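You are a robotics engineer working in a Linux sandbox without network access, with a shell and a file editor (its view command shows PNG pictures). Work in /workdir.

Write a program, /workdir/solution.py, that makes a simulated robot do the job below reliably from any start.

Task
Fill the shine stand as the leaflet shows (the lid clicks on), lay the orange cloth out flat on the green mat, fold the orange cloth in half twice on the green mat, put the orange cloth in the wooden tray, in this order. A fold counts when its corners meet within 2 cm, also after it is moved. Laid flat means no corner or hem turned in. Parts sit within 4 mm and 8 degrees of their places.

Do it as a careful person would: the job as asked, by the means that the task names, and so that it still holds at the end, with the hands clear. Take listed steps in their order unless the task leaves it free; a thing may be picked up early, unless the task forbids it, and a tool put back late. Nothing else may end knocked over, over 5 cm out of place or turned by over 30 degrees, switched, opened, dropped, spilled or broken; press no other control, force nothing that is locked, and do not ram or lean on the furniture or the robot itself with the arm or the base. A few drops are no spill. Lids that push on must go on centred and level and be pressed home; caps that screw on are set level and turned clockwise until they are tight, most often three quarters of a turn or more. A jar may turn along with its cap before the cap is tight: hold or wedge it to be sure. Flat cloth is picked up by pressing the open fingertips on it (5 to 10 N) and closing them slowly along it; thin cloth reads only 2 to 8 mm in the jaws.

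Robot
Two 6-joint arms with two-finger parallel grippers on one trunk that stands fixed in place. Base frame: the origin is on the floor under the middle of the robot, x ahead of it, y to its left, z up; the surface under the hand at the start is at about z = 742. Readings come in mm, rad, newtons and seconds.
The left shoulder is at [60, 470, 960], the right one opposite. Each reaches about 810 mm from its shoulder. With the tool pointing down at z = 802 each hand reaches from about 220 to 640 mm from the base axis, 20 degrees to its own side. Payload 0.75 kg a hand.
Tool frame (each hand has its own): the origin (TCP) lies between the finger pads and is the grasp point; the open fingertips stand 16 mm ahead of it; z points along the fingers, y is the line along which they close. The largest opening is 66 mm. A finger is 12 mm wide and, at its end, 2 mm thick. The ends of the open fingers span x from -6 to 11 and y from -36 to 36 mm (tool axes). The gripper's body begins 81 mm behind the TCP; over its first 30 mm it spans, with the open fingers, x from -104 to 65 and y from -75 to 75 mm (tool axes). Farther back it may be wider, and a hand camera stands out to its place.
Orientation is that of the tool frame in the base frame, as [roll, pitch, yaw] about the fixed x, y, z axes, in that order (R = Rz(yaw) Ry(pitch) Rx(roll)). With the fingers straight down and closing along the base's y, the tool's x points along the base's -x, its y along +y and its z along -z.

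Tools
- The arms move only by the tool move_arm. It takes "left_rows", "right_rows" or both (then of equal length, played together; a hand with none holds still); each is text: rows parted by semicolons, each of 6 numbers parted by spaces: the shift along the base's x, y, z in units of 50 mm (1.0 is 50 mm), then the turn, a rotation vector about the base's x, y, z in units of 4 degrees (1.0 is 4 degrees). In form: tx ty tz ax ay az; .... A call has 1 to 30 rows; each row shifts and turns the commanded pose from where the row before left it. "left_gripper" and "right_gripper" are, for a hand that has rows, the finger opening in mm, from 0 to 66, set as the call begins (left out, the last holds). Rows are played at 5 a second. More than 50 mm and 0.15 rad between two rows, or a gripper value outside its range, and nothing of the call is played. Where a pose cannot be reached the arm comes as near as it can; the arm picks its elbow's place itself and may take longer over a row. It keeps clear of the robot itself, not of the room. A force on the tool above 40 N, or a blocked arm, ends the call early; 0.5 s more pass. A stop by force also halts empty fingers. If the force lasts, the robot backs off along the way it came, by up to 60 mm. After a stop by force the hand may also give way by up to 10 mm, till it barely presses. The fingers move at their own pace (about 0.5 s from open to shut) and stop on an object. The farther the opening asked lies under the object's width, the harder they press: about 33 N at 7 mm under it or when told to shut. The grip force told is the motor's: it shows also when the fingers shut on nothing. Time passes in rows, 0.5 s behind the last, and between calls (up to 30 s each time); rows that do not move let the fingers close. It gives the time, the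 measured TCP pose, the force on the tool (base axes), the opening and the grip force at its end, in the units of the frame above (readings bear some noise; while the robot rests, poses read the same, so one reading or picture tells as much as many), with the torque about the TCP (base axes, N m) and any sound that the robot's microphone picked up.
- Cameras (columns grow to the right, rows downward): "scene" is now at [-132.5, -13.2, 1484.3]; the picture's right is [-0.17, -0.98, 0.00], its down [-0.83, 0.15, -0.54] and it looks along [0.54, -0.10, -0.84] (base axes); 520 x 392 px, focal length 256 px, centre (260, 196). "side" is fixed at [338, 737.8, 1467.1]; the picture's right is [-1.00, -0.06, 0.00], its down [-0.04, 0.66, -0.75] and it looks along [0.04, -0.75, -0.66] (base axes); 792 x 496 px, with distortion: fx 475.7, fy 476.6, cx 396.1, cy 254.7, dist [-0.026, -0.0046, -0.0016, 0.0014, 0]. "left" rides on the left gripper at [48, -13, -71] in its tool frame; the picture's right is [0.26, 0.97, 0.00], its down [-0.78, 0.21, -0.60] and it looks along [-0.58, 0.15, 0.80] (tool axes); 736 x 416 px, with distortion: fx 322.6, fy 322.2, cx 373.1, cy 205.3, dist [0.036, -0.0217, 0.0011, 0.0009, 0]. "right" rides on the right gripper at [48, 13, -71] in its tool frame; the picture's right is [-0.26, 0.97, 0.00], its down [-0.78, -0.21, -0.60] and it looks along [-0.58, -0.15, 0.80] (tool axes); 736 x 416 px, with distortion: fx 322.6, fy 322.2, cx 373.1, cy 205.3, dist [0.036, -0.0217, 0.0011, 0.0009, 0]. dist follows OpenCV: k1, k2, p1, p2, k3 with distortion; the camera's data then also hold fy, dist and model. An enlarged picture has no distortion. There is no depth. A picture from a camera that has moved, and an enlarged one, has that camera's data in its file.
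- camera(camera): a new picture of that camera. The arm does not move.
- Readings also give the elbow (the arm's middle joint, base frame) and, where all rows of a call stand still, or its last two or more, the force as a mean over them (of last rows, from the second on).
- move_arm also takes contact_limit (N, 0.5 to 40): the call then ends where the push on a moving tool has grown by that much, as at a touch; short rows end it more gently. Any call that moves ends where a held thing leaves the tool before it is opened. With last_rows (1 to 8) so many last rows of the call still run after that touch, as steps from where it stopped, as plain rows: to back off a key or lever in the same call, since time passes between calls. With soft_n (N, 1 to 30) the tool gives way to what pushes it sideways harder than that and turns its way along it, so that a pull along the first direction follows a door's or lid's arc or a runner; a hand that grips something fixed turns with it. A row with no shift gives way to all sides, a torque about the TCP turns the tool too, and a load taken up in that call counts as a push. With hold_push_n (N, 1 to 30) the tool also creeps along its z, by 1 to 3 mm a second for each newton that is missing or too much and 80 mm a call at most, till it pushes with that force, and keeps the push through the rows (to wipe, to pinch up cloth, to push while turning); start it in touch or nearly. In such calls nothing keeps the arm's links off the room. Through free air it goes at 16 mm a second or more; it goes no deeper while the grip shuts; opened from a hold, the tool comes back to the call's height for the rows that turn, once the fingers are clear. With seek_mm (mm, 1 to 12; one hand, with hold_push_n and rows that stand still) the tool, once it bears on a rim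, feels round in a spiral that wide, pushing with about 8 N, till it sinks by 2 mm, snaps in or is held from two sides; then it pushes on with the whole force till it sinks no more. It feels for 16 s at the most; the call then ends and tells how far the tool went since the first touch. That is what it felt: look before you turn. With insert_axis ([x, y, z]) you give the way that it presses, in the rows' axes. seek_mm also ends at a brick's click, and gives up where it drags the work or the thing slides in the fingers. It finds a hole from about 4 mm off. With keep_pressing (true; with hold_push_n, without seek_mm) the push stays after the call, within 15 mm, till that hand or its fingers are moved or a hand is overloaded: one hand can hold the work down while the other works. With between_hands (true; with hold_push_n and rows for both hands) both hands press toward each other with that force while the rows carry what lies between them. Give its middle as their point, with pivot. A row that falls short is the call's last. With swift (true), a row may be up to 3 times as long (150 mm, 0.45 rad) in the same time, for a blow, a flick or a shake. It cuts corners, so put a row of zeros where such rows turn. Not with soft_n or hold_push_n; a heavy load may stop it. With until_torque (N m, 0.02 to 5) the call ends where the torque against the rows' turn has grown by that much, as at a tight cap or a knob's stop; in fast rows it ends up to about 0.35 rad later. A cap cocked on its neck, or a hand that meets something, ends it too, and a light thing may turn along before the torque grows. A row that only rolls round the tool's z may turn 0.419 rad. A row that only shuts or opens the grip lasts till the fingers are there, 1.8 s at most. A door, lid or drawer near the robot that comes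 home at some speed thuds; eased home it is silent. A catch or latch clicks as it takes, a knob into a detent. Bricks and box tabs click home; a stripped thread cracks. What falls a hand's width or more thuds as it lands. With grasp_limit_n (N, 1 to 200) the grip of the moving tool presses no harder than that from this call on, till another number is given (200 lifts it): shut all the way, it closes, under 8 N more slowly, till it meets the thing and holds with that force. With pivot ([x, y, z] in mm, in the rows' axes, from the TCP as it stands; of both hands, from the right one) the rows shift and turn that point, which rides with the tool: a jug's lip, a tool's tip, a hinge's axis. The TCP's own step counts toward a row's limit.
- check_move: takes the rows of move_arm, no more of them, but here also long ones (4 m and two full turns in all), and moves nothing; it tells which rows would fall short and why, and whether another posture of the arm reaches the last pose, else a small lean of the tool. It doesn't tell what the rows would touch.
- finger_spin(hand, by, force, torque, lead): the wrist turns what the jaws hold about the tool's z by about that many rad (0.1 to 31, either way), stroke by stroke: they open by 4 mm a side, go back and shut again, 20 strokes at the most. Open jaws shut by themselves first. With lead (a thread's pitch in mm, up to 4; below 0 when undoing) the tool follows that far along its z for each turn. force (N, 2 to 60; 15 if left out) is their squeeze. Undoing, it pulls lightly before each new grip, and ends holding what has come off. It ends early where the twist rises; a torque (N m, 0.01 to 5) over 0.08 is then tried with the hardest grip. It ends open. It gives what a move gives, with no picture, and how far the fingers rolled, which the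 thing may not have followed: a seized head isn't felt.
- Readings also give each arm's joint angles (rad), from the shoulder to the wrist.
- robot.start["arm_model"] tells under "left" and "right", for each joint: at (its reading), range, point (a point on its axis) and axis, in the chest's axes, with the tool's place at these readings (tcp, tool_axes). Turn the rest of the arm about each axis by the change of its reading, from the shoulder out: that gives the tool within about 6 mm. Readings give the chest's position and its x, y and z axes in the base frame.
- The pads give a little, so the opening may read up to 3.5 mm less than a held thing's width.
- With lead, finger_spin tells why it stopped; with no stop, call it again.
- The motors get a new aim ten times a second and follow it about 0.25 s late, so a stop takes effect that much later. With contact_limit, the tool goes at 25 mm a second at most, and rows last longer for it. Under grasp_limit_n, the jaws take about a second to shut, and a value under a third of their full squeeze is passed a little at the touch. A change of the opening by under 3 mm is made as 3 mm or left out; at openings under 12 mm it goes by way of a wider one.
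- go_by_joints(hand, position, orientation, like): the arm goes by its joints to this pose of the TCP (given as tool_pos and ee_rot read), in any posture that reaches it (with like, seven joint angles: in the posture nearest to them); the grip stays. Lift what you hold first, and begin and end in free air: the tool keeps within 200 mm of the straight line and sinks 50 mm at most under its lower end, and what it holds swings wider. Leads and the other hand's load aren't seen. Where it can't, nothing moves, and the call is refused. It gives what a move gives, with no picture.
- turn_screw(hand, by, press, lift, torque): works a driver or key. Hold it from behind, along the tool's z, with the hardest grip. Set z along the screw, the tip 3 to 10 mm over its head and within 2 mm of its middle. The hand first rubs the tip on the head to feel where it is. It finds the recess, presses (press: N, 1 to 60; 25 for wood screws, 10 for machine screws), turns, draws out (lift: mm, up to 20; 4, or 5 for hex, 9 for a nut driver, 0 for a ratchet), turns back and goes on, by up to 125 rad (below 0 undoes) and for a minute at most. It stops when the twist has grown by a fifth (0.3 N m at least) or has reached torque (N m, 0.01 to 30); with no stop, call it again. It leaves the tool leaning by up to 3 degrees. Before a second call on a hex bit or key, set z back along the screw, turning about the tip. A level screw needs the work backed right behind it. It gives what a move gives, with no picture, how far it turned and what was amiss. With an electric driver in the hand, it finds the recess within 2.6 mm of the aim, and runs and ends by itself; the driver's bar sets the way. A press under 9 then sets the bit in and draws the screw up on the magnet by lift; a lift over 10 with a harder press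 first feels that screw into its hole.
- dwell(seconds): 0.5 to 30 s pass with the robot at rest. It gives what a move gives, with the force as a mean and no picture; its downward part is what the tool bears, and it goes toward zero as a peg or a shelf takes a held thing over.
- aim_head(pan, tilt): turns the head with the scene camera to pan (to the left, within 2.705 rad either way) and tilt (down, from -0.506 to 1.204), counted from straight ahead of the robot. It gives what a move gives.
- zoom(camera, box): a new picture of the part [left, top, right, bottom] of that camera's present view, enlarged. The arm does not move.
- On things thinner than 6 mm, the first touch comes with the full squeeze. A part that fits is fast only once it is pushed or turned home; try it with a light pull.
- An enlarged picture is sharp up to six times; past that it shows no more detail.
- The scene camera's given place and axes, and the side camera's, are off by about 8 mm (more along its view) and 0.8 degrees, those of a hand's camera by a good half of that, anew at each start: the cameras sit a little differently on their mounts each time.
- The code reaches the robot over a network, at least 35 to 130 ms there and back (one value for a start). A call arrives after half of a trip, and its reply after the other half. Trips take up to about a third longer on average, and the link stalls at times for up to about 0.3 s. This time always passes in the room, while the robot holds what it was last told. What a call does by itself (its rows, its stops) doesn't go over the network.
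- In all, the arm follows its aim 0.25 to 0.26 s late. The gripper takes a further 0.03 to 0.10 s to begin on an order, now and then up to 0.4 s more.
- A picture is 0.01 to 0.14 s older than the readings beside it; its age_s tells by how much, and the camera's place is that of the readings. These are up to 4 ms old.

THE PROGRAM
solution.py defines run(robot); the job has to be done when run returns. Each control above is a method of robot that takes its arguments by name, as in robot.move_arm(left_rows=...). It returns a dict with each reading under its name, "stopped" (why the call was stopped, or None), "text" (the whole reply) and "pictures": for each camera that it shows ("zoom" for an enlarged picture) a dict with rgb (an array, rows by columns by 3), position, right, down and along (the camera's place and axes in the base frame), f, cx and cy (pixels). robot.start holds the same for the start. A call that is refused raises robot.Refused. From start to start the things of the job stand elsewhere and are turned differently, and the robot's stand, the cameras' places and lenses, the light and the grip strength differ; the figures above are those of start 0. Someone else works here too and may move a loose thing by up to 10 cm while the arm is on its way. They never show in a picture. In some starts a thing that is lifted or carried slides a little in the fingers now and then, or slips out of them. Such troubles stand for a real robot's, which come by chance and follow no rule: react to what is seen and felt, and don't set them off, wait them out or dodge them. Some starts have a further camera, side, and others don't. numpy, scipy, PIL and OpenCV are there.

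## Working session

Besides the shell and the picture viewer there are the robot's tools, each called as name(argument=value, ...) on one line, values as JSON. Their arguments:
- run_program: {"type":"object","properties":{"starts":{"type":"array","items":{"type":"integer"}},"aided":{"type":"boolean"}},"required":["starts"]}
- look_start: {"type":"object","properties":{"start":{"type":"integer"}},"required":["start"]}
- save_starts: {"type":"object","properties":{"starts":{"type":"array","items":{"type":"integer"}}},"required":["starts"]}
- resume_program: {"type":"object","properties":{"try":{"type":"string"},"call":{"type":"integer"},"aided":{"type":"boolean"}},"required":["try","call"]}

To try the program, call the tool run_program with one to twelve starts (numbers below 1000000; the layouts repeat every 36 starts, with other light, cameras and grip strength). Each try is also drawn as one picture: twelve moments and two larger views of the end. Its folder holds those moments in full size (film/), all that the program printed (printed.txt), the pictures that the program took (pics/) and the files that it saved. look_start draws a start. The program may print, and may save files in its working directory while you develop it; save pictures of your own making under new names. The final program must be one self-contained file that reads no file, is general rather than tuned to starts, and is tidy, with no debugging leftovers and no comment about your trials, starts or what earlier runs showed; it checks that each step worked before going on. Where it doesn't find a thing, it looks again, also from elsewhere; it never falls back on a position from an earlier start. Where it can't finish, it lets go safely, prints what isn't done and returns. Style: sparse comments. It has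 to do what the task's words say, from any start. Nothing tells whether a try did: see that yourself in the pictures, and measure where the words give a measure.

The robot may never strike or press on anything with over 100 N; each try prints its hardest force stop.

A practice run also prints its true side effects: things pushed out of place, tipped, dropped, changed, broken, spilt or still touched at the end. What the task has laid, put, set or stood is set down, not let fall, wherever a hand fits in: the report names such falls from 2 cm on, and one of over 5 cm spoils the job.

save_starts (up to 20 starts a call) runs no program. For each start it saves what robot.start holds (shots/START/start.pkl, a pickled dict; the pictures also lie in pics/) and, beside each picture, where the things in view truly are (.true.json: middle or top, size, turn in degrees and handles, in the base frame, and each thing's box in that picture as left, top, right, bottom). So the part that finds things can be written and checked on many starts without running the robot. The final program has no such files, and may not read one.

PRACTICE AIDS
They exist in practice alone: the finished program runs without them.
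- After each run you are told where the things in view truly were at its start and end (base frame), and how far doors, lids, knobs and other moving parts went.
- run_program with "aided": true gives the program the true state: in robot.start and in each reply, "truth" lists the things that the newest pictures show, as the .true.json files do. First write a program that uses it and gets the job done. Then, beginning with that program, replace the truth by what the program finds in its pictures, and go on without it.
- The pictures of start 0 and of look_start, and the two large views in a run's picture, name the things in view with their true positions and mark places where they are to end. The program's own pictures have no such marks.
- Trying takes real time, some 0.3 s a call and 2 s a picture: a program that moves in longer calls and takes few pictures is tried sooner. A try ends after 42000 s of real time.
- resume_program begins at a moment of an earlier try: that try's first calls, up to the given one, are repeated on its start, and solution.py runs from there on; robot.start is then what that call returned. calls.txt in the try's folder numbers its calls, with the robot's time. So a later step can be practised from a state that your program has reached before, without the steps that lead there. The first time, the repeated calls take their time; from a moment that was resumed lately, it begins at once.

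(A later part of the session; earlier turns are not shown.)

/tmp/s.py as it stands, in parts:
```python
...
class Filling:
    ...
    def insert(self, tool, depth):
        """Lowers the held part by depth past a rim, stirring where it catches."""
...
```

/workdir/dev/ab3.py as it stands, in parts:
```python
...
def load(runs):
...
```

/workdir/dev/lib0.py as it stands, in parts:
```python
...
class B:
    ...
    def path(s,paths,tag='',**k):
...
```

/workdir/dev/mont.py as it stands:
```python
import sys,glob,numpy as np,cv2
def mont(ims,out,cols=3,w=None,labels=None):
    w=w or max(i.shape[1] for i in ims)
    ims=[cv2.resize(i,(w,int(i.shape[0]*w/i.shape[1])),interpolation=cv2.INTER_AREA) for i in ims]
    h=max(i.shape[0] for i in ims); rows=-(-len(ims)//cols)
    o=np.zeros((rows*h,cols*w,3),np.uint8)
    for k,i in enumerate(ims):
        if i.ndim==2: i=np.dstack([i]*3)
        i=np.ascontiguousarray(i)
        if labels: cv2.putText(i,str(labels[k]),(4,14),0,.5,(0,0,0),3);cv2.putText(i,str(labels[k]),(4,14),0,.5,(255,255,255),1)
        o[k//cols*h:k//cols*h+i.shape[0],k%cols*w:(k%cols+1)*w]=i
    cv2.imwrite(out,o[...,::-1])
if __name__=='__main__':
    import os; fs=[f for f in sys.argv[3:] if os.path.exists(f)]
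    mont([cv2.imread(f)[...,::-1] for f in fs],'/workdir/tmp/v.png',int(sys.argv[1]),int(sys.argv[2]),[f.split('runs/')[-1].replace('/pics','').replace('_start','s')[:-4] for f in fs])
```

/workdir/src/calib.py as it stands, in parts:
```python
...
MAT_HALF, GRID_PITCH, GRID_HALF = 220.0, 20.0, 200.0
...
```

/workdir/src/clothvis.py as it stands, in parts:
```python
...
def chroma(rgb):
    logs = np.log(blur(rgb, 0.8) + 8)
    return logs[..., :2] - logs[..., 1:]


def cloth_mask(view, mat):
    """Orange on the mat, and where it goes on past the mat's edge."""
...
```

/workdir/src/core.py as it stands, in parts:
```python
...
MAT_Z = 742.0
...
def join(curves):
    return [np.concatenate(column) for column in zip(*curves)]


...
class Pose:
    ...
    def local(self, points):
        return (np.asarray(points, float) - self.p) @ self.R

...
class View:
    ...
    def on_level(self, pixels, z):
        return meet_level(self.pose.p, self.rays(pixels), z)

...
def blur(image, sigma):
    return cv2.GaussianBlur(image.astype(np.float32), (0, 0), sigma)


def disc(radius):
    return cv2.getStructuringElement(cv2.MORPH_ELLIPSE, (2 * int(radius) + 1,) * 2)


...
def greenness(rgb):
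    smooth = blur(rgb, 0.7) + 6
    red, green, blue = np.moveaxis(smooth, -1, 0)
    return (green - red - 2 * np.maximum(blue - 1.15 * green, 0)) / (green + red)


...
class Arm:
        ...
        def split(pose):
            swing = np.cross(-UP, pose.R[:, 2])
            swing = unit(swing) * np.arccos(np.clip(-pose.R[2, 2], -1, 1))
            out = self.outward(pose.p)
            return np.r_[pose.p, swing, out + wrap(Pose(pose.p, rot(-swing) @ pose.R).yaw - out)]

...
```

View /workdir/tmp/v.png

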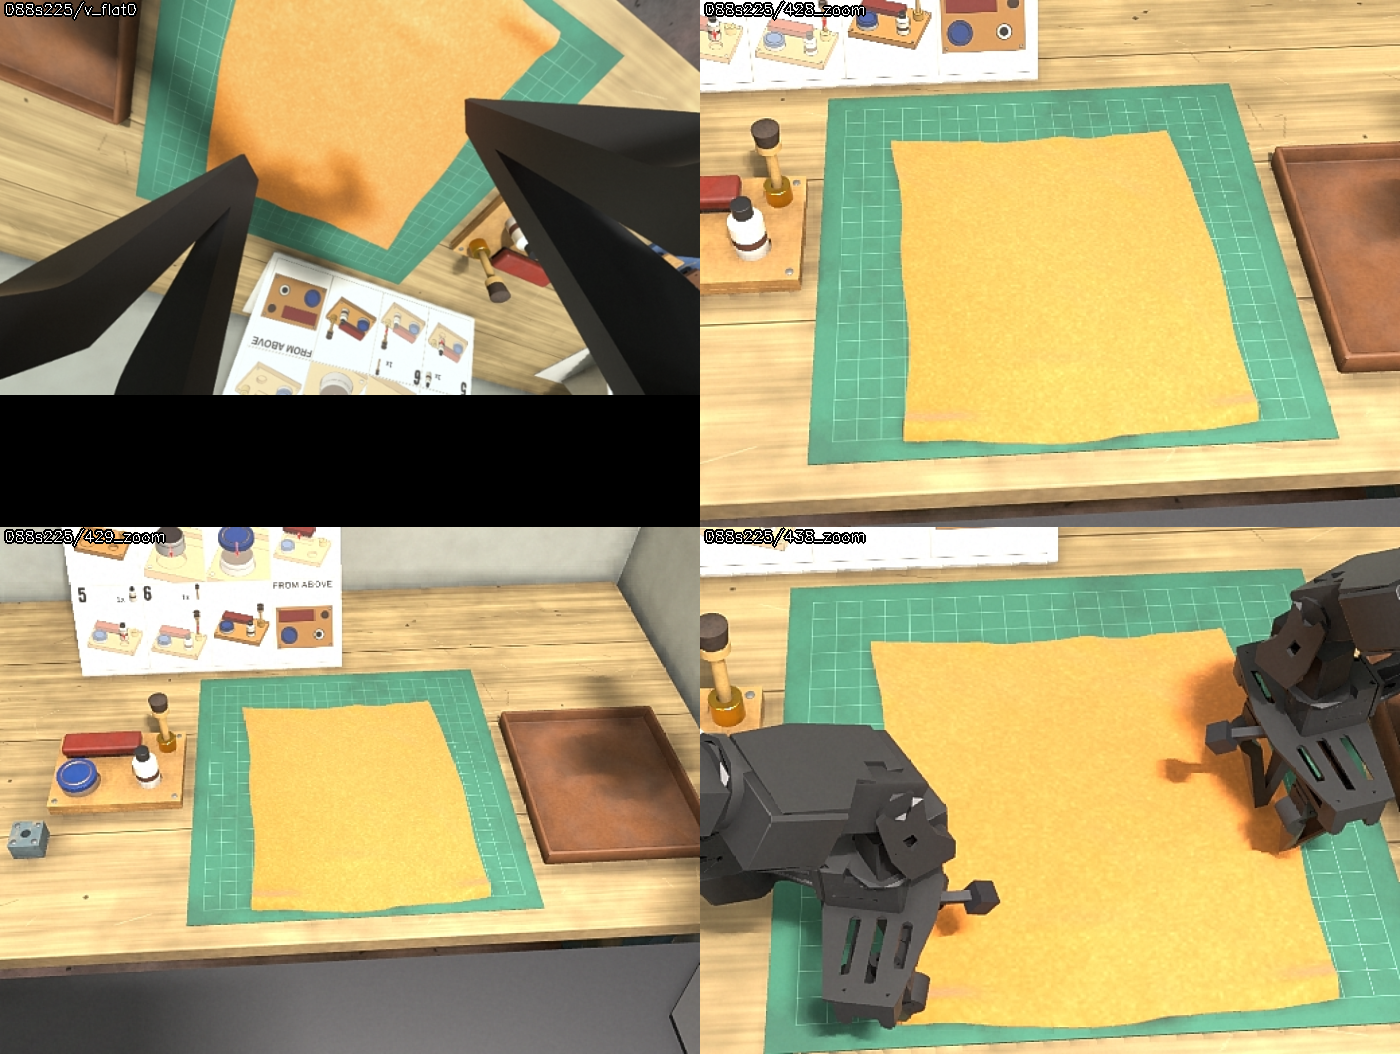

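```bash
cd /workdir; ls shots | wc -l; ls shots | tr '\n' ' ' | cut -c1-900; ls runs/*/k*flat0.pkl | wc -l; cat src/calib.py
```

```text
18
0 1 10 11 12 13 14 15 16 17 2 3 4 5 6 7 8 9 
227
from core import *
from devlib import *

# ---------------------------------------------------------------- calibration on the mat

MAT_HALF, GRID_PITCH, GRID_HALF = 220.0, 20.0, 200.0
# Outline of the fully open finger on the tool's +y side: tip, inner edge, outer edge.
FINGER_EDGES = [((7.5, 32.95, 16.28), (0.8, 32.88, 16.19), 6),
                ((-3.0, 33.32, 12.3), (-23.95, 39.18, -45.4), 14),
                ((13.51, 66.91, -28.37), (10.1, 36.56, 9.4), 14)]


def misfit(view, points, pixels, normals):
    return ((view.project(points) - pixels) * normals).sum(1)


def match_grid(view, mat, reach):
    """Finds the mat's printed lines within reach mm of where the view expects them."""
    lines = np.arange(-GRID_HALF, GRID_HALF + 1, GRID_PITCH)
    a, b = (v.ravel() for v in np.meshgrid(lines, np.r_[lines[:-1] + 6, lines[:-1] + 14]))
    points = mat.apply(np.r_[np.c_[a, b, 0 * a], np.c_[b, a, 0 * a]])
    tangents = np.repeat([mat.R[:, 1], mat.R[:, 0]], len(a), 0)
    pixels, normals = view.across(points, tangents)
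    scale = np.abs(misfit(view, points + np.cross(tangents, UP), pixels, normals))
    green = cv2.morphologyEx((greenness(view.rgb) > 0.12).astype(np.uint8), cv2.MORPH_CLOSE, disc(2))
    light = np.log(view.rgb[..., :2].sum(2, dtype=np.float32) + 10)
    ridges = (blur(light, 0.8) - blur(light, 2.2)) * cv2.erode(green, disc(3))
    offsets = np.arange(-30, 30.1, 0.5)
    scores = profiles(ridges, pixels, normals, offsets, (-3, -1.5, 0, 1.5, 3))
    scores[np.abs(offsets) > np.maximum(scale * reach, 1.6)[:, None]] = 0
    shift, height = peaks(scores, offsets)
    keep = (height > 0.015) & (scale > 0.4) & view.inside(pixels, 4) & (view.pose.local(points)[:, 2] > 20)
    return points[keep], (pixels + shift[:, None] * normals)[keep], normals[keep]


def fit_grid(view, mat, reaches):
    """The view moved to where the grid puts it, and the matches; None where they disagree."""
    for reach in reaches:
        found = match_grid(view, mat, reach)
        if len(found[0]) < 50:
            return None
        fit = solve(lambda x: np.r_[misfit(view.moved(x), *found), 0.02 * x / POSE_SCALE], np.zeros(6),
                    POSE_SCALE, loss="cauchy", f_scale=max(0.4, reach / 3))
        view = view.moved(fit.x)
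    close = np.abs(misfit(view, *found)) < 0.8
    return (view, [column[close] for column in found]) if close.mean() > 0.75 else None


def green_square(view):
    mask = largest_blob(cv2.morphologyEx((greenness(view.rgb) > 0.17).astype(np.uint8), cv2.MORPH_CLOSE, disc(2)))
    if not mask.any():
        return None
    centre, size, angle = cv2.minAreaRect(view.on_level(outline(mask), MAT_Z)[:, :2].astype(np.float32))
    if np.abs(np.array(size) / (2 * MAT_HALF) - 1).max() > 0.12:
        return None
    return Pose(at_height(centre, MAT_Z), rot_z(wrap(np.radians(angle), np.pi / 2)))


def find_mat(rig):
    """Finds the mat and corrects the head camera's pose on it."""
    for pan, tilt in ((-0.06, 0.88), (-0.15, 0.8), (0.1, 0.95), (-0.4, 0.88), (0.4, 0.88)):
        rig.take(rig.robot.aim_head(pan=pan, tilt=tilt))
        rig.take(rig.robot.dwell(seconds=0.5))
        rig.head = View(rig.robot.camera(camera="scene")["pictures"]["scene"])
        rough = green_square(rig.head)
        if rough is None:
            continue
        view = rig.head_view(rough.p - [25, 0, 0], 310)
        mat = green_square(view) or rough
        points, tangents = rectangle(np.zeros(3), MAT_HALF - 0.5, MAT_HALF - 0.5, 40)
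        points, tangents = mat.apply(points), tangents @ mat.R.T
        for reach in (20, 5):
            pixels, normals = view.across(points, tangents)
            offsets = np.arange(-reach, reach + 0.1, 0.5)
            slopes = -np.gradient(profiles(greenness(view.rgb), pixels, normals, offsets), axis=1)
            shift, height = peaks(slopes, offsets)
            keep = (height > 0.015) & view.inside(pixels, 3)
            found = points[keep], (pixels + shift[:, None] * normals)[keep], normals[keep]
            view = view.moved(solve(lambda x: np.r_[misfit(view.moved(x), *found), 0.02 * x / POSE_SCALE],
                                    np.zeros(6), POSE_SCALE, loss="cauchy").x)
        fit = fit_grid(view, mat, (5, 2))
        if fit:
            rig.head = rig.head.placed(fit[0].pose)
            return mat
    raise Trouble("the green mat was not found")


def align_by_colour(arm, shots, fingers, head, mat):
    """A rough calibration, under which the hand sees green where the head camera does."""
    patches = []
    for q, view in shots:
        small = cv2.resize(view.rgb, None, fx=0.125, fy=0.125, interpolation=cv2.INTER_AREA)
        coloured = np.ptp(small, axis=2) > 0.2 * small.max(2) + 6
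        rows, columns = np.nonzero(cv2.erode(coloured.astype(np.uint8), np.ones((3, 3))))
        if len(rows):
            pixels = np.c_[columns, rows] * 8 + 3.5
            spots = mat.local(view.placed(arm.camera(q, arm.calibration)).on_level(pixels, MAT_Z))
            near = (np.abs(spots[:, :2]) < MAT_HALF + np.array([40, 110])).all(1)
            patches.append((q, view.rays(pixels)[near] @ view.pose.R, greenness(small)[rows, columns][near]))

    def residuals(x):
        parts = [3 * x / CALIBRATION_SPREAD, misfit(shots[0][1].placed(arm.mount(x)), *fingers) / 2]
        for q, rays, seen in patches:
            if len(seen) > 50:
                camera = arm.camera(q, x)
                error = sample(reference, head.project(meet_level(camera.p, rays @ camera.R.T, MAT_Z))) - seen
                parts.append((error - np.median(error)) / 0.1)
        return np.concatenate(parts)

    for width in (24, 10, 4):
        reference = blur(greenness(head.rgb), width * head.scale(mat.p))
        arm.calibration = solve(residuals, arm.calibration, CALIBRATION_SPREAD, max_nfev=12).x


def finger_edges(opening):
    points, tangents = join(segment(*edge) for edge in FINGER_EDGES)
    points = points + [0, opening / 2 - 33, 0]
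    return np.r_[points, points * [1, -1, 1]], np.r_[tangents, tangents * [-1, 1, -1]]


def finger_mask(view, opening):
    """The part of a hand's picture that its fingers cover; the view is given in the tool's frame."""
    mask = np.zeros(view.rgb.shape[:2], np.uint8)
    for side in (1, -1):
        tip, inner, outer = view.project((np.array([edge[:2] for edge in FINGER_EDGES]) + [0, opening / 2 - 33, 0])
                                         * [1, side, 1])
        tip = tip + 0.2 * (tip - tip[::-1])
        wedge = [outer[1] + 9 * (outer[0] - outer[1]), *tip, inner[0] + 9 * (inner[1] - inner[0])]
        cv2.fillPoly(mask, [np.int32(wedge)], 1)
    return cv2.dilate(mask, disc(5))


def hand_view(rig, arm):
    view = View(rig.robot.camera(camera=arm.side)["pictures"][arm.side]).placed(arm.mount(arm.calibration))
    view.hidden = finger_mask(view, arm.opening)
    return view.placed(arm.camera(arm.joints, arm.calibration))


def look_from_hand(rig, arm, point, turn=0.0, distance=190.0):
    """A picture from the empty hand with point in the clear space beyond the fingertips."""
    yaw = arm.outward(point) + turn
    pose = arm.easy_tool(point + distance * UP, yaw)
    for _ in range(4):
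        camera = pose @ arm.mount(arm.calibration)
        pose = arm.easy_tool(pose.p + point - camera.apply(distance * unit([0, -0.25, 1])), yaw)
        pose = arm.easy_tool(at_height(pose.p, max(pose.p[2], TABLE_Z + 145)), yaw)
    rig.move({arm: [pose]}, grip=66, rest=3)
    return hand_view(rig, arm)


def fit_fingers(arm, views):
    """Places the camera on its mount by the outline of the fingers, which are dark in all views."""
    brightness = blur(np.percentile([view.rgb.max(2) for view in views], 70, axis=0), 0.7)
    dark, light = np.percentile(brightness, [20, 70])
    points, tangents = finger_edges(arm.opening)
    for reach, ceiling in ((45, 0.4), (12, 0.6), (3, 2)):
        pixels, normals = views[0].placed(arm.mount(arm.calibration)).across(points, tangents)
        offsets = np.arange(-reach, reach + 0.1, 0.5)
        levels = np.minimum((profiles(brightness, pixels, normals, offsets) - dark) / (light - dark), ceiling)
        shift, height = peaks(np.gradient(levels, axis=1), offsets)
        keep = (height > 0.025) & views[0].inside(pixels, 3)
        found = points[keep], (pixels + shift[:, None] * normals)[keep], normals[keep]
        arm.calibration = solve(lambda x: np.r_[misfit(views[0].placed(arm.mount(x)), *found), x / CALIBRATION_SPREAD],
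                                arm.calibration, CALIBRATION_SPREAD / 10).x
    return found


def fit_arm(arm, shots, head, mat):
    """Fits the arm's calibration to its (joints, view) shots; tells whether they bear it out."""
    lens = shots[0][1]

    def errors(x):
        return [misfit(lens.placed(arm.camera(q, x)), *found) for q, found in grids]

    def residuals(x):
        return np.concatenate([error * 8 / np.sqrt(len(error)) for error in errors(x)]
                              + [x / CALIBRATION_SPREAD * 0.5, misfit(lens.placed(arm.mount(x)), *fingers)])

    arm.calibration = np.zeros(15)
    fingers = fit_fingers(arm, [view for _, view in shots])
    align_by_colour(arm, shots, fingers, head, mat)
    for reaches in ((9, 5, 2, 1), (3, 1)):
        fits = [(q, fit_grid(view.placed(arm.camera(q, arm.calibration)), mat, reaches)) for q, view in shots]
        grids = [(q, fit[1]) for q, fit in fits if fit]
        start = arm.calibration
        while len(grids) >= 3:
            arm.calibration = solve(residuals, start, CALIBRATION_SPREAD / 10).x
            misfits = [np.median(np.abs(error)) for error in errors(arm.calibration)]
            if max(misfits) < 0.9:
                break
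            del grids[np.argmax(misfits)]
    log(arm.side, len(shots), len(grids), np.round([np.median(np.abs(e)) for e in errors(arm.calibration)], 2).tolist(), (arm.calibration / CALIBRATION_SPREAD).round(1).tolist(), len(fingers[0]), np.median(np.abs(misfit(lens.placed(arm.mount(arm.calibration)), *fingers))).round(2))  # DEV
    return len(grids) >= 5 and len(fingers[0]) > 45 and np.abs(arm.calibration / CALIBRATION_SPREAD).max() < 5


def calibrate_hands(rig, mat):
    """Learns where each hand and its camera truly are from pictures of the mat's grid."""
    # Place from the mat's middle, turn and lean in degrees.
    stations = {rig.left: [(-150, 240, 170, -50, 0), (-60, 230, 150, -95, 10), (50, 260, 160, -140, 10),
                           (20, 330, 190, -90, 0), (-190, 330, 180, -70, 15), (-200, 170, 150, 0, -5),
                           (-170, 150, 150, -50, 25), (-100, 200, 190, -70, 5), (-20, 240, 170, -110, 15),
                           (-180, 220, 170, -30, 10), (-40, 200, 140, -150, 10), (-120, 260, 150, -80, -10)],
                rig.right: [(-150, -160, 170, 30, 0), (-20, -190, 130, 90, 0), (100, -160, 140, 130, 20),
                            (-110, -60, 150, 70, 25), (-200, -20, 150, -20, 0), (-200, -170, 130, -10, 15),
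                            (-170, -220, 110, 50, -5), (-100, -220, 190, 60, 5), (20, -210, 170, 100, 15),
                            (-180, -140, 170, 20, 10), (-40, -200, 140, 150, 10), (-120, -260, 150, 80, -10)]}
    shots = {arm: [] for arm in rig.arms}
    pending = list(rig.arms)
    for index in range(len(stations[rig.left])):
        rig.move({arm: [arm.easy_tool(mat.p + stations[arm][index][:3], *np.radians(stations[arm][index][3:]))]
                  for arm in pending}, grip=66, rest=3)
        for arm in pending:
            shots[arm].append((arm.joints, hand_view(rig, arm)))
        if index in (6, 9, 11):
            pending = [arm for arm in pending if not fit_arm(arm, shots[arm], rig.head, mat)]
        if not pending:
            return
    raise Trouble("the %s hand could not be calibrated" % pending[0].side)


def recentre(rig, mat):
    """Shifts the frame, which came from the head camera, so that the shoulders are in their places."""
    shift = -at_height(np.mean([arm.calibration[12:] for arm in rig.arms], 0), 0)
    rig.head = rig.head.placed(rig.head.pose.shifted(shift))
    for arm in rig.arms:
        arm.calibration[12:] += shift
        arm.aim = arm.aim.shifted(shift)
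    return mat.shifted(shift)
```

```bash
cd /workdir; cat > dev/colors.py <<'EOF'
"colours of cloth, mat and wood in the flat pictures, by start"
import sys,glob,pickle; sys.path.insert(0,'/workdir/src')
from clothvis import *
seen={}
for f in sorted(glob.glob('/workdir/runs/0[7-9]*/k*flat0.pkl')):
    n=int(f.split('start')[-1].split('/')[0].split('_')[0])
    if n in seen: continue
    try: view,mat,F,c=pickle.load(open(f,'rb'))
    except Exception as e: continue
    if n==225:
        continue
    px=np.stack(np.meshgrid(*map(np.arange,view.size)),-1); b=np.abs(mat.local(view.on_level(px,MAT_Z))[...,:2]).max(-1)-MAT_HALF
    m=cloth_mask(view,mat); t=chroma(view.rgb)
    cl=cv2.erode(m.astype(np.uint8),disc(4))>0; gr=(b<-4)&~(cv2.dilate(m.astype(np.uint8),disc(4))>0); wd=(b>4)&(b<14)
    seen[n]=np.r_[[np.r_[np.median(view.rgb[k],0),100*np.median(t[k],0)] for k in(cl,gr,wd)]].ravel()
for n,v in sorted(seen.items(),key=lambda a:a[1][3]): print('%4d'%n,' | '.join('%3d %3d %3d  %3d %3d'%tuple(v[5*i:5*i+5]) for i in range(3)))
im=cv2.imread('/workdir/runs/088_start225/pics/428_zoom.png')[...,::-1]; t=chroma(im); h,w=im.shape[:2]
for y,x in((.5,.5),(.5,.22),(.92,.5)): print(im[int(y*h),int(x*w)],100*t[int(y*h),int(x*w)])
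EOF
python3 dev/colors.py
```

```text
 193 237 165  89   34  57 |  77 138 116  -52  16 | 174 153 112   12  28
 216 231 161  80   34  65 |  73 134 111  -55  17 | 171 155 113    9  29
 228 201 139  72   35  60 |  60 115  98  -58  14 | 145 133  99    7  27
  14 221 152  72   35  69 |  68 128 107  -57  16 | 133 120  88    8  28
 196 226 155  76   36  66 |  72 130 101  -53  22 | 164 145  99   11  34
  15 198 136  67   36  64 |  59 113  97  -58  14 | 141 130  97    7  26
 222 221 150  73   36  66 |  67 124 103  -56  17 | 161 145 106    9  29
 187 235 160  79   36  65 |  82 138 108  -48  22 | 154 131  89   14  34
  12 233 158  77   37  66 |  75 132 103  -52  22 | 170 148 101   13  35
  77 248 165  84   38  63 |  78 138 114  -51  17 | 179 155 112   13  29
 116 199 132  61   38  70 |  60 111  88  -55  20 | 138 122  84   10  34
  78 249 166  85   39  62 |  83 138 112  -47  19 | 189 159 113   16  31
 227 221 147  69   39  69 |  67 121  99  -54  18 | 159 141 100   11  31
  17 222 147  71   39  68 |  67 122 101  -54  17 | 154 137  99   11  29
  16 191 126  58   39  70 |  57 104  81  -54  22 | 132 116  79   11  35
 182 197 130  65   39  63 |  58 107  92  -54  13 | 141 125  93   11  26
 192 210 138  70   39  62 |  63 114  97  -53  14 | 148 130  96   12  27
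   1 254 168  76   39  74 |  83 142 110  -49  23 | 155 129  88   15  34
 121 228 151  73   39  66 |  73 128 103  -52  20 | 168 146 102   13  32
  73 244 161  74   39  71 |  78 138 111  -51  20 | 151 130  91   12  31
  75 227 150  74   39  65 |  72 124 102  -50  18 | 169 144 104   15  30
  83 198 130  62   39  67 |  59 107  89  -54  16 | 141 125  91   11  29
  80 244 161  77   40  68 |  80 138 110  -50  20 | 179 153 107   14  33
  81 235 154  73   40  70 |  74 129 103  -50  20 | 172 148 104   14  32
 217 214 139  66   40  68 |  65 117  99  -53  15 | 127 110  82   12  27
   5 215 140  68   40  66 |  64 115  94  -52  18 | 144 124  88   13  31
 224 220 143  67   40  70 |  68 120  96  -52  20 | 157 137  95   13  33
 109 232 151  74   41  67 |  70 125 106  -52  15 | 135 117  86   12  27
 185 217 141  61   41  76 |  66 117  86  -51  27 | 155 133  85   14  41
   9 191 124  59   41  67 |  56 101  85  -53  16 | 132 114  83   12  28
  76 253 164  76   41  72 |  81 136 103  -47  26 | 188 157 104   17  37
 115 240 156  71   41  73 |  75 129 102  -50  22 | 144 122  85   14  33
 195 215 139  64   41  71 |  65 114  91  -51  21 | 153 132  91   14  33
 194 194 125  57   41  71 |  57 103  85  -53  17 | 112  97  70   12  29
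   8 212 137  62   41  73 |  65 115  89  -51  22 | 151 130  88   14  35
  89 235 151  69   41  72 |  71 124  99  -51  20 | 169 146 102   14  33
 219 206 133  59   42  73 |  62 110  86  -51  22 | 148 128  87   13  35
 156 234 150  73   42  66 |  76 127 100  -47  21 | 173 144  99   17  34
 226 211 135  62   42  71 |  62 111  89  -51  19 | 150 129  90   13  32
   7 227 146  65   42  74 |  70 123  97  -51  21 | 137 115  80   14  32
 120 203 131  60   42  71 |  62 108  84  -51  23 | 146 124  82   14  37
  88 251 162  78   42  67 |  82 138 109  -47  21 | 186 156 108   17  33
  72 197 126  60   42  68 |  57 101  83  -52  18 | 137 118  84   13  31
   6 204 131  64   42  65 |  60 106  90  -51  14 | 142 122  90   14  27
 218 212 136  66   42  67 |  64 112  94  -51  16 | 152 130  95   13  29
 223 202 130  57   42  74 |  61 108  85  -51  21 | 119 102  70   13  33
  11 242 155  71   42  72 |  76 128  99  -48  23 | 173 146  98   16  35
  84 248 159  78   42  66 |  78 133 108  -49  19 | 179 151 106   15  32
 220 191 122  57   42  68 |  57 101  83  -51  17 | 137 117  84   14  30
   3 192 122  59   43  66 |  56 100  84  -51  15 | 136 116  85   14  28
 183 225 143  65   43  73 |  67 116  91  -50  22 | 161 137  94   15  34
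  13 197 125  58   43  70 |  60 105  82  -49  22 | 141 119  81   15  35
  85 222 140  60   44  76 |  70 119  88  -48  27 | 161 135  86   17  41
   4 210 132  60   44  72 |  63 108  87  -49  20 | 149 125  87   15  33
  74 232 146  63   44  77 |  72 121  91  -47  25 | 169 141  93   17  38
 188 211 132  59   44  72 |  64 111  86  -49  22 | 148 124  83   16  36
   2 230 144  66   44  71 |  71 120  95  -47  21 | 166 137  95   18  33
   0 200 125  58   45  69 |  58 101  82  -49  18 | 142 118  84   16  31
  86 223 139  62   45  74 |  67 115  91  -48  20 | 131 109  76   16  32
  10 213 131  56   46  78 |  63 106  80  -47  26 | 149 122  80   18  39
  82 212 129  56   47  76 |  64 106  81  -45  24 | 152 124  82   19  36
 181 213 129  55   47  78 |  65 108  83  -45  24 | 124  99  66   19  35
  87 207 124  53   48  77 |  62 102  76  -44  26 | 147 117  76   20  39
[253 214 108] [15.3 64. ]
[109 182 145] [-48.9  21.5]
[255 245 184] [ 5.3 28.2]
```

save_starts(starts=[225,252,253,254,255,256,257,258,259,260,261,262,263,264,265,266,267,268,269,288])

```text
shots/225: start.pkl, pics/000_scene.true.json, pics/000_right.true.json, pics/000_left.true.json, pics/000_side.true.json
shots/252: start.pkl, pics/000_scene.true.json, pics/000_right.true.json, pics/000_left.true.json, pics/000_side.true.json
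shots/253: start.pkl, pics/000_scene.true.json, pics/000_right.true.json, pics/000_left.true.json, pics/000_side.true.json
shots/254: start.pkl, pics/000_scene.true.json, pics/000_right.true.json, pics/000_left.true.json, pics/000_side.true.json
shots/255: start.pkl, pics/000_scene.true.json, pics/000_right.true.json, pics/000_left.true.json, pics/000_side.true.json
shots/256: start.pkl, pics/000_scene.true.json, pics/000_right.true.json, pics/000_left.true.json, pics/000_side.true.json
shots/257: start.pkl, pics/000_scene.true.json, pics/000_right.true.json, pics/000_left.true.json, pics/000_side.true.json
shots/258: start.pkl, pics/000_scene.true.json, pics/000_right.true.json, pics/000_left.true.json, pics/000_side.true.json
shots/259: start.pkl, pics/000_scene.true.json, pics/000_right.true.json, pics/000_left.true.json, pics/000_side.true.json
shots/260: start.pkl, pics/000_scene.true.json, pics/000_right.true.json, pics/000_left.true.json, pics/000_side.true.json
shots/261: start.pkl, pics/000_scene.true.json, pics/000_right.true.json, pics/000_left.true.json, pics/000_side.true.json
shots/262: start.pkl, pics/000_scene.true.json, pics/000_right.true.json, pics/000_left.true.json, pics/000_side.true.json
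shots/263: start.pkl, pics/000_scene.true.json, pics/000_right.true.json, pics/000_left.true.json, pics/000_side.true.json
shots/264: start.pkl, pics/000_scene.true.json, pics/000_right.true.json, pics/000_left.true.json, pics/000_side.true.json
shots/265: start.pkl, pics/000_scene.true.json, pics/000_right.true.json, pics/000_left.true.json, pics/000_side.true.json
shots/266: start.pkl, pics/000_scene.true.json, pics/000_right.true.json, pics/000_left.true.json, pics/000_side.true.json
shots/267: start.pkl, pics/000_scene.true.json, pics/000_right.true.json, pics/000_left.true.json, pics/000_side.true.json
shots/268: start.pkl, pics/000_scene.true.json, pics/000_right.true.json, pics/000_left.true.json, pics/000_side.true.json
shots/269: start.pkl, pics/000_scene.true.json, pics/000_right.true.json, pics/000_left.true.json, pics/000_side.true.json
shots/288: start.pkl, pics/000_scene.true.json, pics/000_right.true.json, pics/000_left.true.json, pics/000_side.true.json
```

```bash
cd /workdir; ls shots/225 shots/225/pics; cat shots/225/pics/000_scene.json; python3 dev/mont.py 3 460 shots/225/pics/000_scene.png shots/261/pics/000_scene.png shots/9/pics/000_scene.png shots/225/pics/000_right.png shots/261/pics/000_right.png shots/9/pics/000_right.png
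```

```text
shots/225:
pics
start.pkl

shots/225/pics:
000_left.json
000_left.png
000_left.true.json
000_right.json
000_right.png
000_right.true.json
000_scene.json
000_scene.png
000_scene.true.json
000_side.json
000_side.png
000_side.true.json
{"position": [-119.7, 0.4, 1499.3], "right": [0.0038, -1.0, 0.0], "down": [-0.7258, -0.0028, -0.6879], "along": [0.6879, 0.0026, -0.7258], "f": 214.4, "cx": 260.0, "cy": 196.0, "age_s": 0.018}
```

View /workdir/tmp/v.png

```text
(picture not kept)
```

save_starts(starts=[289,290,291,292,293,294,295,296,297,298,299,300,301,302,303,304,305,324,325,326])

```text
shots/289: start.pkl, pics/000_scene.true.json, pics/000_right.true.json, pics/000_left.true.json, pics/000_side.true.json
shots/290: start.pkl, pics/000_scene.true.json, pics/000_right.true.json, pics/000_left.true.json, pics/000_side.true.json
shots/291: start.pkl, pics/000_scene.true.json, pics/000_right.true.json, pics/000_left.true.json, pics/000_side.true.json
shots/292: start.pkl, pics/000_scene.true.json, pics/000_right.true.json, pics/000_left.true.json, pics/000_side.true.json
shots/293: start.pkl, pics/000_scene.true.json, pics/000_right.true.json, pics/000_left.true.json, pics/000_side.true.json
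shots/294: start.pkl, pics/000_scene.true.json, pics/000_right.true.json, pics/000_left.true.json, pics/000_side.true.json
shots/295: start.pkl, pics/000_scene.true.json, pics/000_right.true.json, pics/000_left.true.json, pics/000_side.true.json
shots/296: start.pkl, pics/000_scene.true.json, pics/000_right.true.json, pics/000_left.true.json, pics/000_side.true.json
shots/297: start.pkl, pics/000_scene.true.json, pics/000_right.true.json, pics/000_left.true.json, pics/000_side.true.json
shots/298: start.pkl, pics/000_scene.true.json, pics/000_right.true.json, pics/000_left.true.json, pics/000_side.true.json
shots/299: start.pkl, pics/000_scene.true.json, pics/000_right.true.json, pics/000_left.true.json, pics/000_side.true.json
shots/300: start.pkl, pics/000_scene.true.json, pics/000_right.true.json, pics/000_left.true.json, pics/000_side.true.json
shots/301: start.pkl, pics/000_scene.true.json, pics/000_right.true.json, pics/000_left.true.json, pics/000_side.true.json
shots/302: start.pkl, pics/000_scene.true.json, pics/000_right.true.json, pics/000_left.true.json, pics/000_side.true.json
shots/303: start.pkl, pics/000_scene.true.json, pics/000_right.true.json, pics/000_left.true.json, pics/000_side.true.json
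shots/304: start.pkl, pics/000_scene.true.json, pics/000_right.true.json, pics/000_left.true.json, pics/000_side.true.json
shots/305: start.pkl, pics/000_scene.true.json, pics/000_right.true.json, pics/000_left.true.json, pics/000_side.true.json
shots/324: start.pkl, pics/000_scene.true.json, pics/000_right.true.json, pics/000_left.true.json, pics/000_side.true.json
shots/325: start.pkl, pics/000_scene.true.json, pics/000_right.true.json, pics/000_left.true.json, pics/000_side.true.json
shots/326: start.pkl, pics/000_scene.true.json, pics/000_right.true.json, pics/000_left.true.json, pics/000_side.true.json
```

save_starts(starts=[327,328,329,330,331,332,333,334,335,336,337,338,339,340,341,360,361,362,363,364])

```text
shots/327: start.pkl, pics/000_scene.true.json, pics/000_right.true.json, pics/000_left.true.json, pics/000_side.true.json
shots/328: start.pkl, pics/000_scene.true.json, pics/000_right.true.json, pics/000_left.true.json, pics/000_side.true.json
shots/329: start.pkl, pics/000_scene.true.json, pics/000_right.true.json, pics/000_left.true.json, pics/000_side.true.json
shots/330: start.pkl, pics/000_scene.true.json, pics/000_right.true.json, pics/000_left.true.json, pics/000_side.true.json
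shots/331: start.pkl, pics/000_scene.true.json, pics/000_right.true.json, pics/000_left.true.json, pics/000_side.true.json
shots/332: start.pkl, pics/000_scene.true.json, pics/000_right.true.json, pics/000_left.true.json, pics/000_side.true.json
shots/333: start.pkl, pics/000_scene.true.json, pics/000_right.true.json, pics/000_left.true.json, pics/000_side.true.json
shots/334: start.pkl, pics/000_scene.true.json, pics/000_right.true.json, pics/000_left.true.json, pics/000_side.true.json
shots/335: start.pkl, pics/000_scene.true.json, pics/000_right.true.json, pics/000_left.true.json, pics/000_side.true.json
shots/336: start.pkl, pics/000_scene.true.json, pics/000_right.true.json, pics/000_left.true.json, pics/000_side.true.json
shots/337: start.pkl, pics/000_scene.true.json, pics/000_right.true.json, pics/000_left.true.json, pics/000_side.true.json
shots/338: start.pkl, pics/000_scene.true.json, pics/000_right.true.json, pics/000_left.true.json, pics/000_side.true.json
shots/339: start.pkl, pics/000_scene.true.json, pics/000_right.true.json, pics/000_left.true.json, pics/000_side.true.json
shots/340: start.pkl, pics/000_scene.true.json, pics/000_right.true.json, pics/000_left.true.json, pics/000_side.true.json
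shots/341: start.pkl, pics/000_scene.true.json, pics/000_right.true.json, pics/000_left.true.json, pics/000_side.true.json
shots/360: start.pkl, pics/000_scene.true.json, pics/000_right.true.json, pics/000_left.true.json, pics/000_side.true.json
shots/361: start.pkl, pics/000_scene.true.json, pics/000_right.true.json, pics/000_left.true.json, pics/000_side.true.json
shots/362: start.pkl, pics/000_scene.true.json, pics/000_right.true.json, pics/000_left.true.json, pics/000_side.true.json
shots/363: start.pkl, pics/000_scene.true.json, pics/000_right.true.json, pics/000_left.true.json, pics/000_side.true.json
shots/364: start.pkl, pics/000_scene.true.json, pics/000_right.true.json, pics/000_left.true.json, pics/000_side.true.json
```

save_starts(starts=[365,366,367,368,369,370,371,372,373,374,375,376,377,396,397,398,399,400,401,402])

```text
shots/365: start.pkl, pics/000_scene.true.json, pics/000_right.true.json, pics/000_left.true.json, pics/000_side.true.json
shots/366: start.pkl, pics/000_scene.true.json, pics/000_right.true.json, pics/000_left.true.json, pics/000_side.true.json
shots/367: start.pkl, pics/000_scene.true.json, pics/000_right.true.json, pics/000_left.true.json, pics/000_side.true.json
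shots/368: start.pkl, pics/000_scene.true.json, pics/000_right.true.json, pics/000_left.true.json, pics/000_side.true.json
shots/369: start.pkl, pics/000_scene.true.json, pics/000_right.true.json, pics/000_left.true.json, pics/000_side.true.json
shots/370: start.pkl, pics/000_scene.true.json, pics/000_right.true.json, pics/000_left.true.json, pics/000_side.true.json
shots/371: start.pkl, pics/000_scene.true.json, pics/000_right.true.json, pics/000_left.true.json, pics/000_side.true.json
shots/372: start.pkl, pics/000_scene.true.json, pics/000_right.true.json, pics/000_left.true.json, pics/000_side.true.json
shots/373: start.pkl, pics/000_scene.true.json, pics/000_right.true.json, pics/000_left.true.json, pics/000_side.true.json
shots/374: start.pkl, pics/000_scene.true.json, pics/000_right.true.json, pics/000_left.true.json, pics/000_side.true.json
shots/375: start.pkl, pics/000_scene.true.json, pics/000_right.true.json, pics/000_left.true.json, pics/000_side.true.json
shots/376: start.pkl, pics/000_scene.true.json, pics/000_right.true.json, pics/000_left.true.json, pics/000_side.true.json
shots/377: start.pkl, pics/000_scene.true.json, pics/000_right.true.json, pics/000_left.true.json, pics/000_side.true.json
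shots/396: start.pkl, pics/000_scene.true.json, pics/000_right.true.json, pics/000_left.true.json, pics/000_side.true.json
shots/397: start.pkl, pics/000_scene.true.json, pics/000_right.true.json, pics/000_left.true.json, pics/000_side.true.json
shots/398: start.pkl, pics/000_scene.true.json, pics/000_right.true.json, pics/000_left.true.json, pics/000_side.true.json
shots/399: start.pkl, pics/000_scene.true.json, pics/000_right.true.json, pics/000_left.true.json, pics/000_side.true.json
shots/400: start.pkl, pics/000_scene.true.json, pics/000_right.true.json, pics/000_left.true.json, pics/000_side.true.json
shots/401: start.pkl, pics/000_scene.true.json, pics/000_right.true.json, pics/000_left.true.json, pics/000_side.true.json
shots/402: start.pkl, pics/000_scene.true.json, pics/000_right.true.json, pics/000_left.true.json, pics/000_side.true.json
```

save_starts(starts=[403,404,405,406,407,408,409,410,411,412,413,432,433,434,435,436,437,438,439,440])

```text
shots/403: start.pkl, pics/000_scene.true.json, pics/000_right.true.json, pics/000_left.true.json, pics/000_side.true.json
shots/404: start.pkl, pics/000_scene.true.json, pics/000_right.true.json, pics/000_left.true.json, pics/000_side.true.json
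shots/405: start.pkl, pics/000_scene.true.json, pics/000_right.true.json, pics/000_left.true.json, pics/000_side.true.json
shots/406: start.pkl, pics/000_scene.true.json, pics/000_right.true.json, pics/000_left.true.json, pics/000_side.true.json
shots/407: start.pkl, pics/000_scene.true.json, pics/000_right.true.json, pics/000_left.true.json, pics/000_side.true.json
shots/408: start.pkl, pics/000_scene.true.json, pics/000_right.true.json, pics/000_left.true.json, pics/000_side.true.json
shots/409: start.pkl, pics/000_scene.true.json, pics/000_right.true.json, pics/000_left.true.json, pics/000_side.true.json
shots/410: start.pkl, pics/000_scene.true.json, pics/000_right.true.json, pics/000_left.true.json, pics/000_side.true.json
shots/411: start.pkl, pics/000_scene.true.json, pics/000_right.true.json, pics/000_left.true.json, pics/000_side.true.json
shots/412: start.pkl, pics/000_scene.true.json, pics/000_right.true.json, pics/000_left.true.json, pics/000_side.true.json
shots/413: start.pkl, pics/000_scene.true.json, pics/000_right.true.json, pics/000_left.true.json, pics/000_side.true.json
shots/432: start.pkl, pics/000_scene.true.json, pics/000_right.true.json, pics/000_left.true.json, pics/000_side.true.json
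shots/433: start.pkl, pics/000_scene.true.json, pics/000_right.true.json, pics/000_left.true.json, pics/000_side.true.json
shots/434: start.pkl, pics/000_scene.true.json, pics/000_right.true.json, pics/000_left.true.json, pics/000_side.true.json
shots/435: start.pkl, pics/000_scene.true.json, pics/000_right.true.json, pics/000_left.true.json, pics/000_side.true.json
shots/436: start.pkl, pics/000_scene.true.json, pics/000_right.true.json, pics/000_left.true.json, pics/000_side.true.json
shots/437: start.pkl, pics/000_scene.true.json, pics/000_right.true.json, pics/000_left.true.json, pics/000_side.true.json
shots/438: start.pkl, pics/000_scene.true.json, pics/000_right.true.json, pics/000_left.true.json, pics/000_side.true.json
shots/439: start.pkl, pics/000_scene.true.json, pics/000_right.true.json, pics/000_left.true.json, pics/000_side.true.json
shots/440: start.pkl, pics/000_scene.true.json, pics/000_right.true.json, pics/000_left.true.json, pics/000_side.true.json
```

```bash
cd /workdir; cat > dev/light.py <<'EOF'
"exposure, cast, grain and sharpness of each camera at the saved starts"
import sys,glob,pickle,json; sys.path.insert(0,'/workdir/src')
from core import *
R=[]
for d in glob.glob('/workdir/shots/*'):
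    n=int(d.split('/')[-1]); s=pickle.load(open(d+'/start.pkl','rb')); row=[n]
    for c in('scene','right','left'):
        im=s['pictures'][c]['rgb']; g=cv2.erode((greenness(im)>.17).astype(np.uint8),disc(1))>0
        if g.sum()<50: row+=[np.nan]*5; continue
        m=np.percentile(im[g],65,axis=0); f=im.astype(np.float32).mean(2); hp=f-blur(f,1.5)
        row+=[*m,np.median(np.abs(hp)),s['pictures'][c]['f']]
    R.append(row)
R=np.array(R); print(len(R))
names=[c+k for c in('H','R','L') for k in('r','g','b','noise','f')]
def show(name,v):
    o=np.argsort(v); o=o[~np.isnan(v[o])]
    print('%8s'%name,np.round(np.nanpercentile(v,[5,50,95]),2),'low',*['%d:%.3g'%(R[i,0],v[i]) for i in o[:4]],'high',*['%d:%.3g'%(R[i,0],v[i]) for i in o[-7:]])
for j,c in enumerate('HRL'):
    r,g,b,nz,f=R[:,1+5*j:6+5*j].T
    show(c+' green',g); show(c+' r/g',r/g); show(c+' b/g',b/g); show(c+' noise',nz); show(c+' f',f)
EOF
python3 dev/light.py
```

```text
118
 H green [118.85 142.   179.3 ] low 371:103 268:109 262:114 292:117 high 368:179 397:181 401:182 374:185 260:186 288:188 225:230
   H r/g [0.54 0.58 0.62] low 15:0.533 433:0.537 297:0.54 375:0.54 high 325:0.622 396:0.624 225:0.626 397:0.63 369:0.631 301:0.633 254:0.653
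   H b/g [0.76 0.81 0.86] low 361:0.713 328:0.747 10:0.752 327:0.752 high 411:0.861 305:0.862 288:0.862 341:0.867 15:0.869 433:0.869 260:0.871
 H noise [0.79 1.27 1.98] low 333:0.696 367:0.725 263:0.738 407:0.767 high 4:1.97 399:2.04 9:2.05 267:2.07 2:2.08 324:2.09 288:2.11
     H f [196.37 224.   265.12] low 330:194 365:195 268:195 398:196 high 331:265 297:266 377:266 256:266 408:269 10:270 371:270
 R green [124. 145. 175.] low 330:114 434:118 440:122 263:122 high 373:175 267:175 11:178 375:180 260:181 368:205 407:222
   R r/g [0.55 0.58 0.62] low 291:0.528 408:0.536 297:0.539 9:0.539 high 397:0.62 264:0.623 254:0.624 404:0.629 327:0.629 396:0.632 332:0.639
   R b/g [0.76 0.81 0.86] low 327:0.75 330:0.754 304:0.755 337:0.758 high 263:0.861 305:0.861 6:0.862 15:0.863 341:0.865 408:0.871 3:0.876
 R noise [0.75 1.11 1.82] low 432:0.694 328:0.706 371:0.711 436:0.719 high 289:1.82 332:1.83 438:1.83 411:1.83 0:1.84 3:1.85 367:1.91
     R f [322.6 322.6 322.6] low 3:323 256:323 438:323 396:323 high 432:323 266:323 339:323 260:323 1:323 397:323 402:323
 L green [111.7  140.   166.75] low 363:97 399:105 413:105 0:105 high 406:166 404:171 301:172 368:177 265:182 267:188 401:200
   L r/g [0.55 0.58 0.62] low 294:0.5 324:0.534 406:0.542 433:0.545 high 301:0.616 267:0.617 337:0.617 336:0.617 264:0.639 332:0.642 257:0.648
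   L b/g [0.76 0.8  0.86] low 336:0.732 332:0.742 374:0.748 362:0.75 high 3:0.858 15:0.861 403:0.861 263:0.863 260:0.87 305:0.871 294:0.886
 L noise [0.9  1.26 1.99] low 288:0.757 292:0.826 433:0.838 1:0.851 high 362:1.99 15:2 337:2.01 332:2.04 16:2.09 263:2.11 305:2.14
     L f [322.6 322.6 322.6] low 3:323 256:323 438:323 396:323 high 432:323 266:323 339:323 260:323 1:323 397:323 402:323
```

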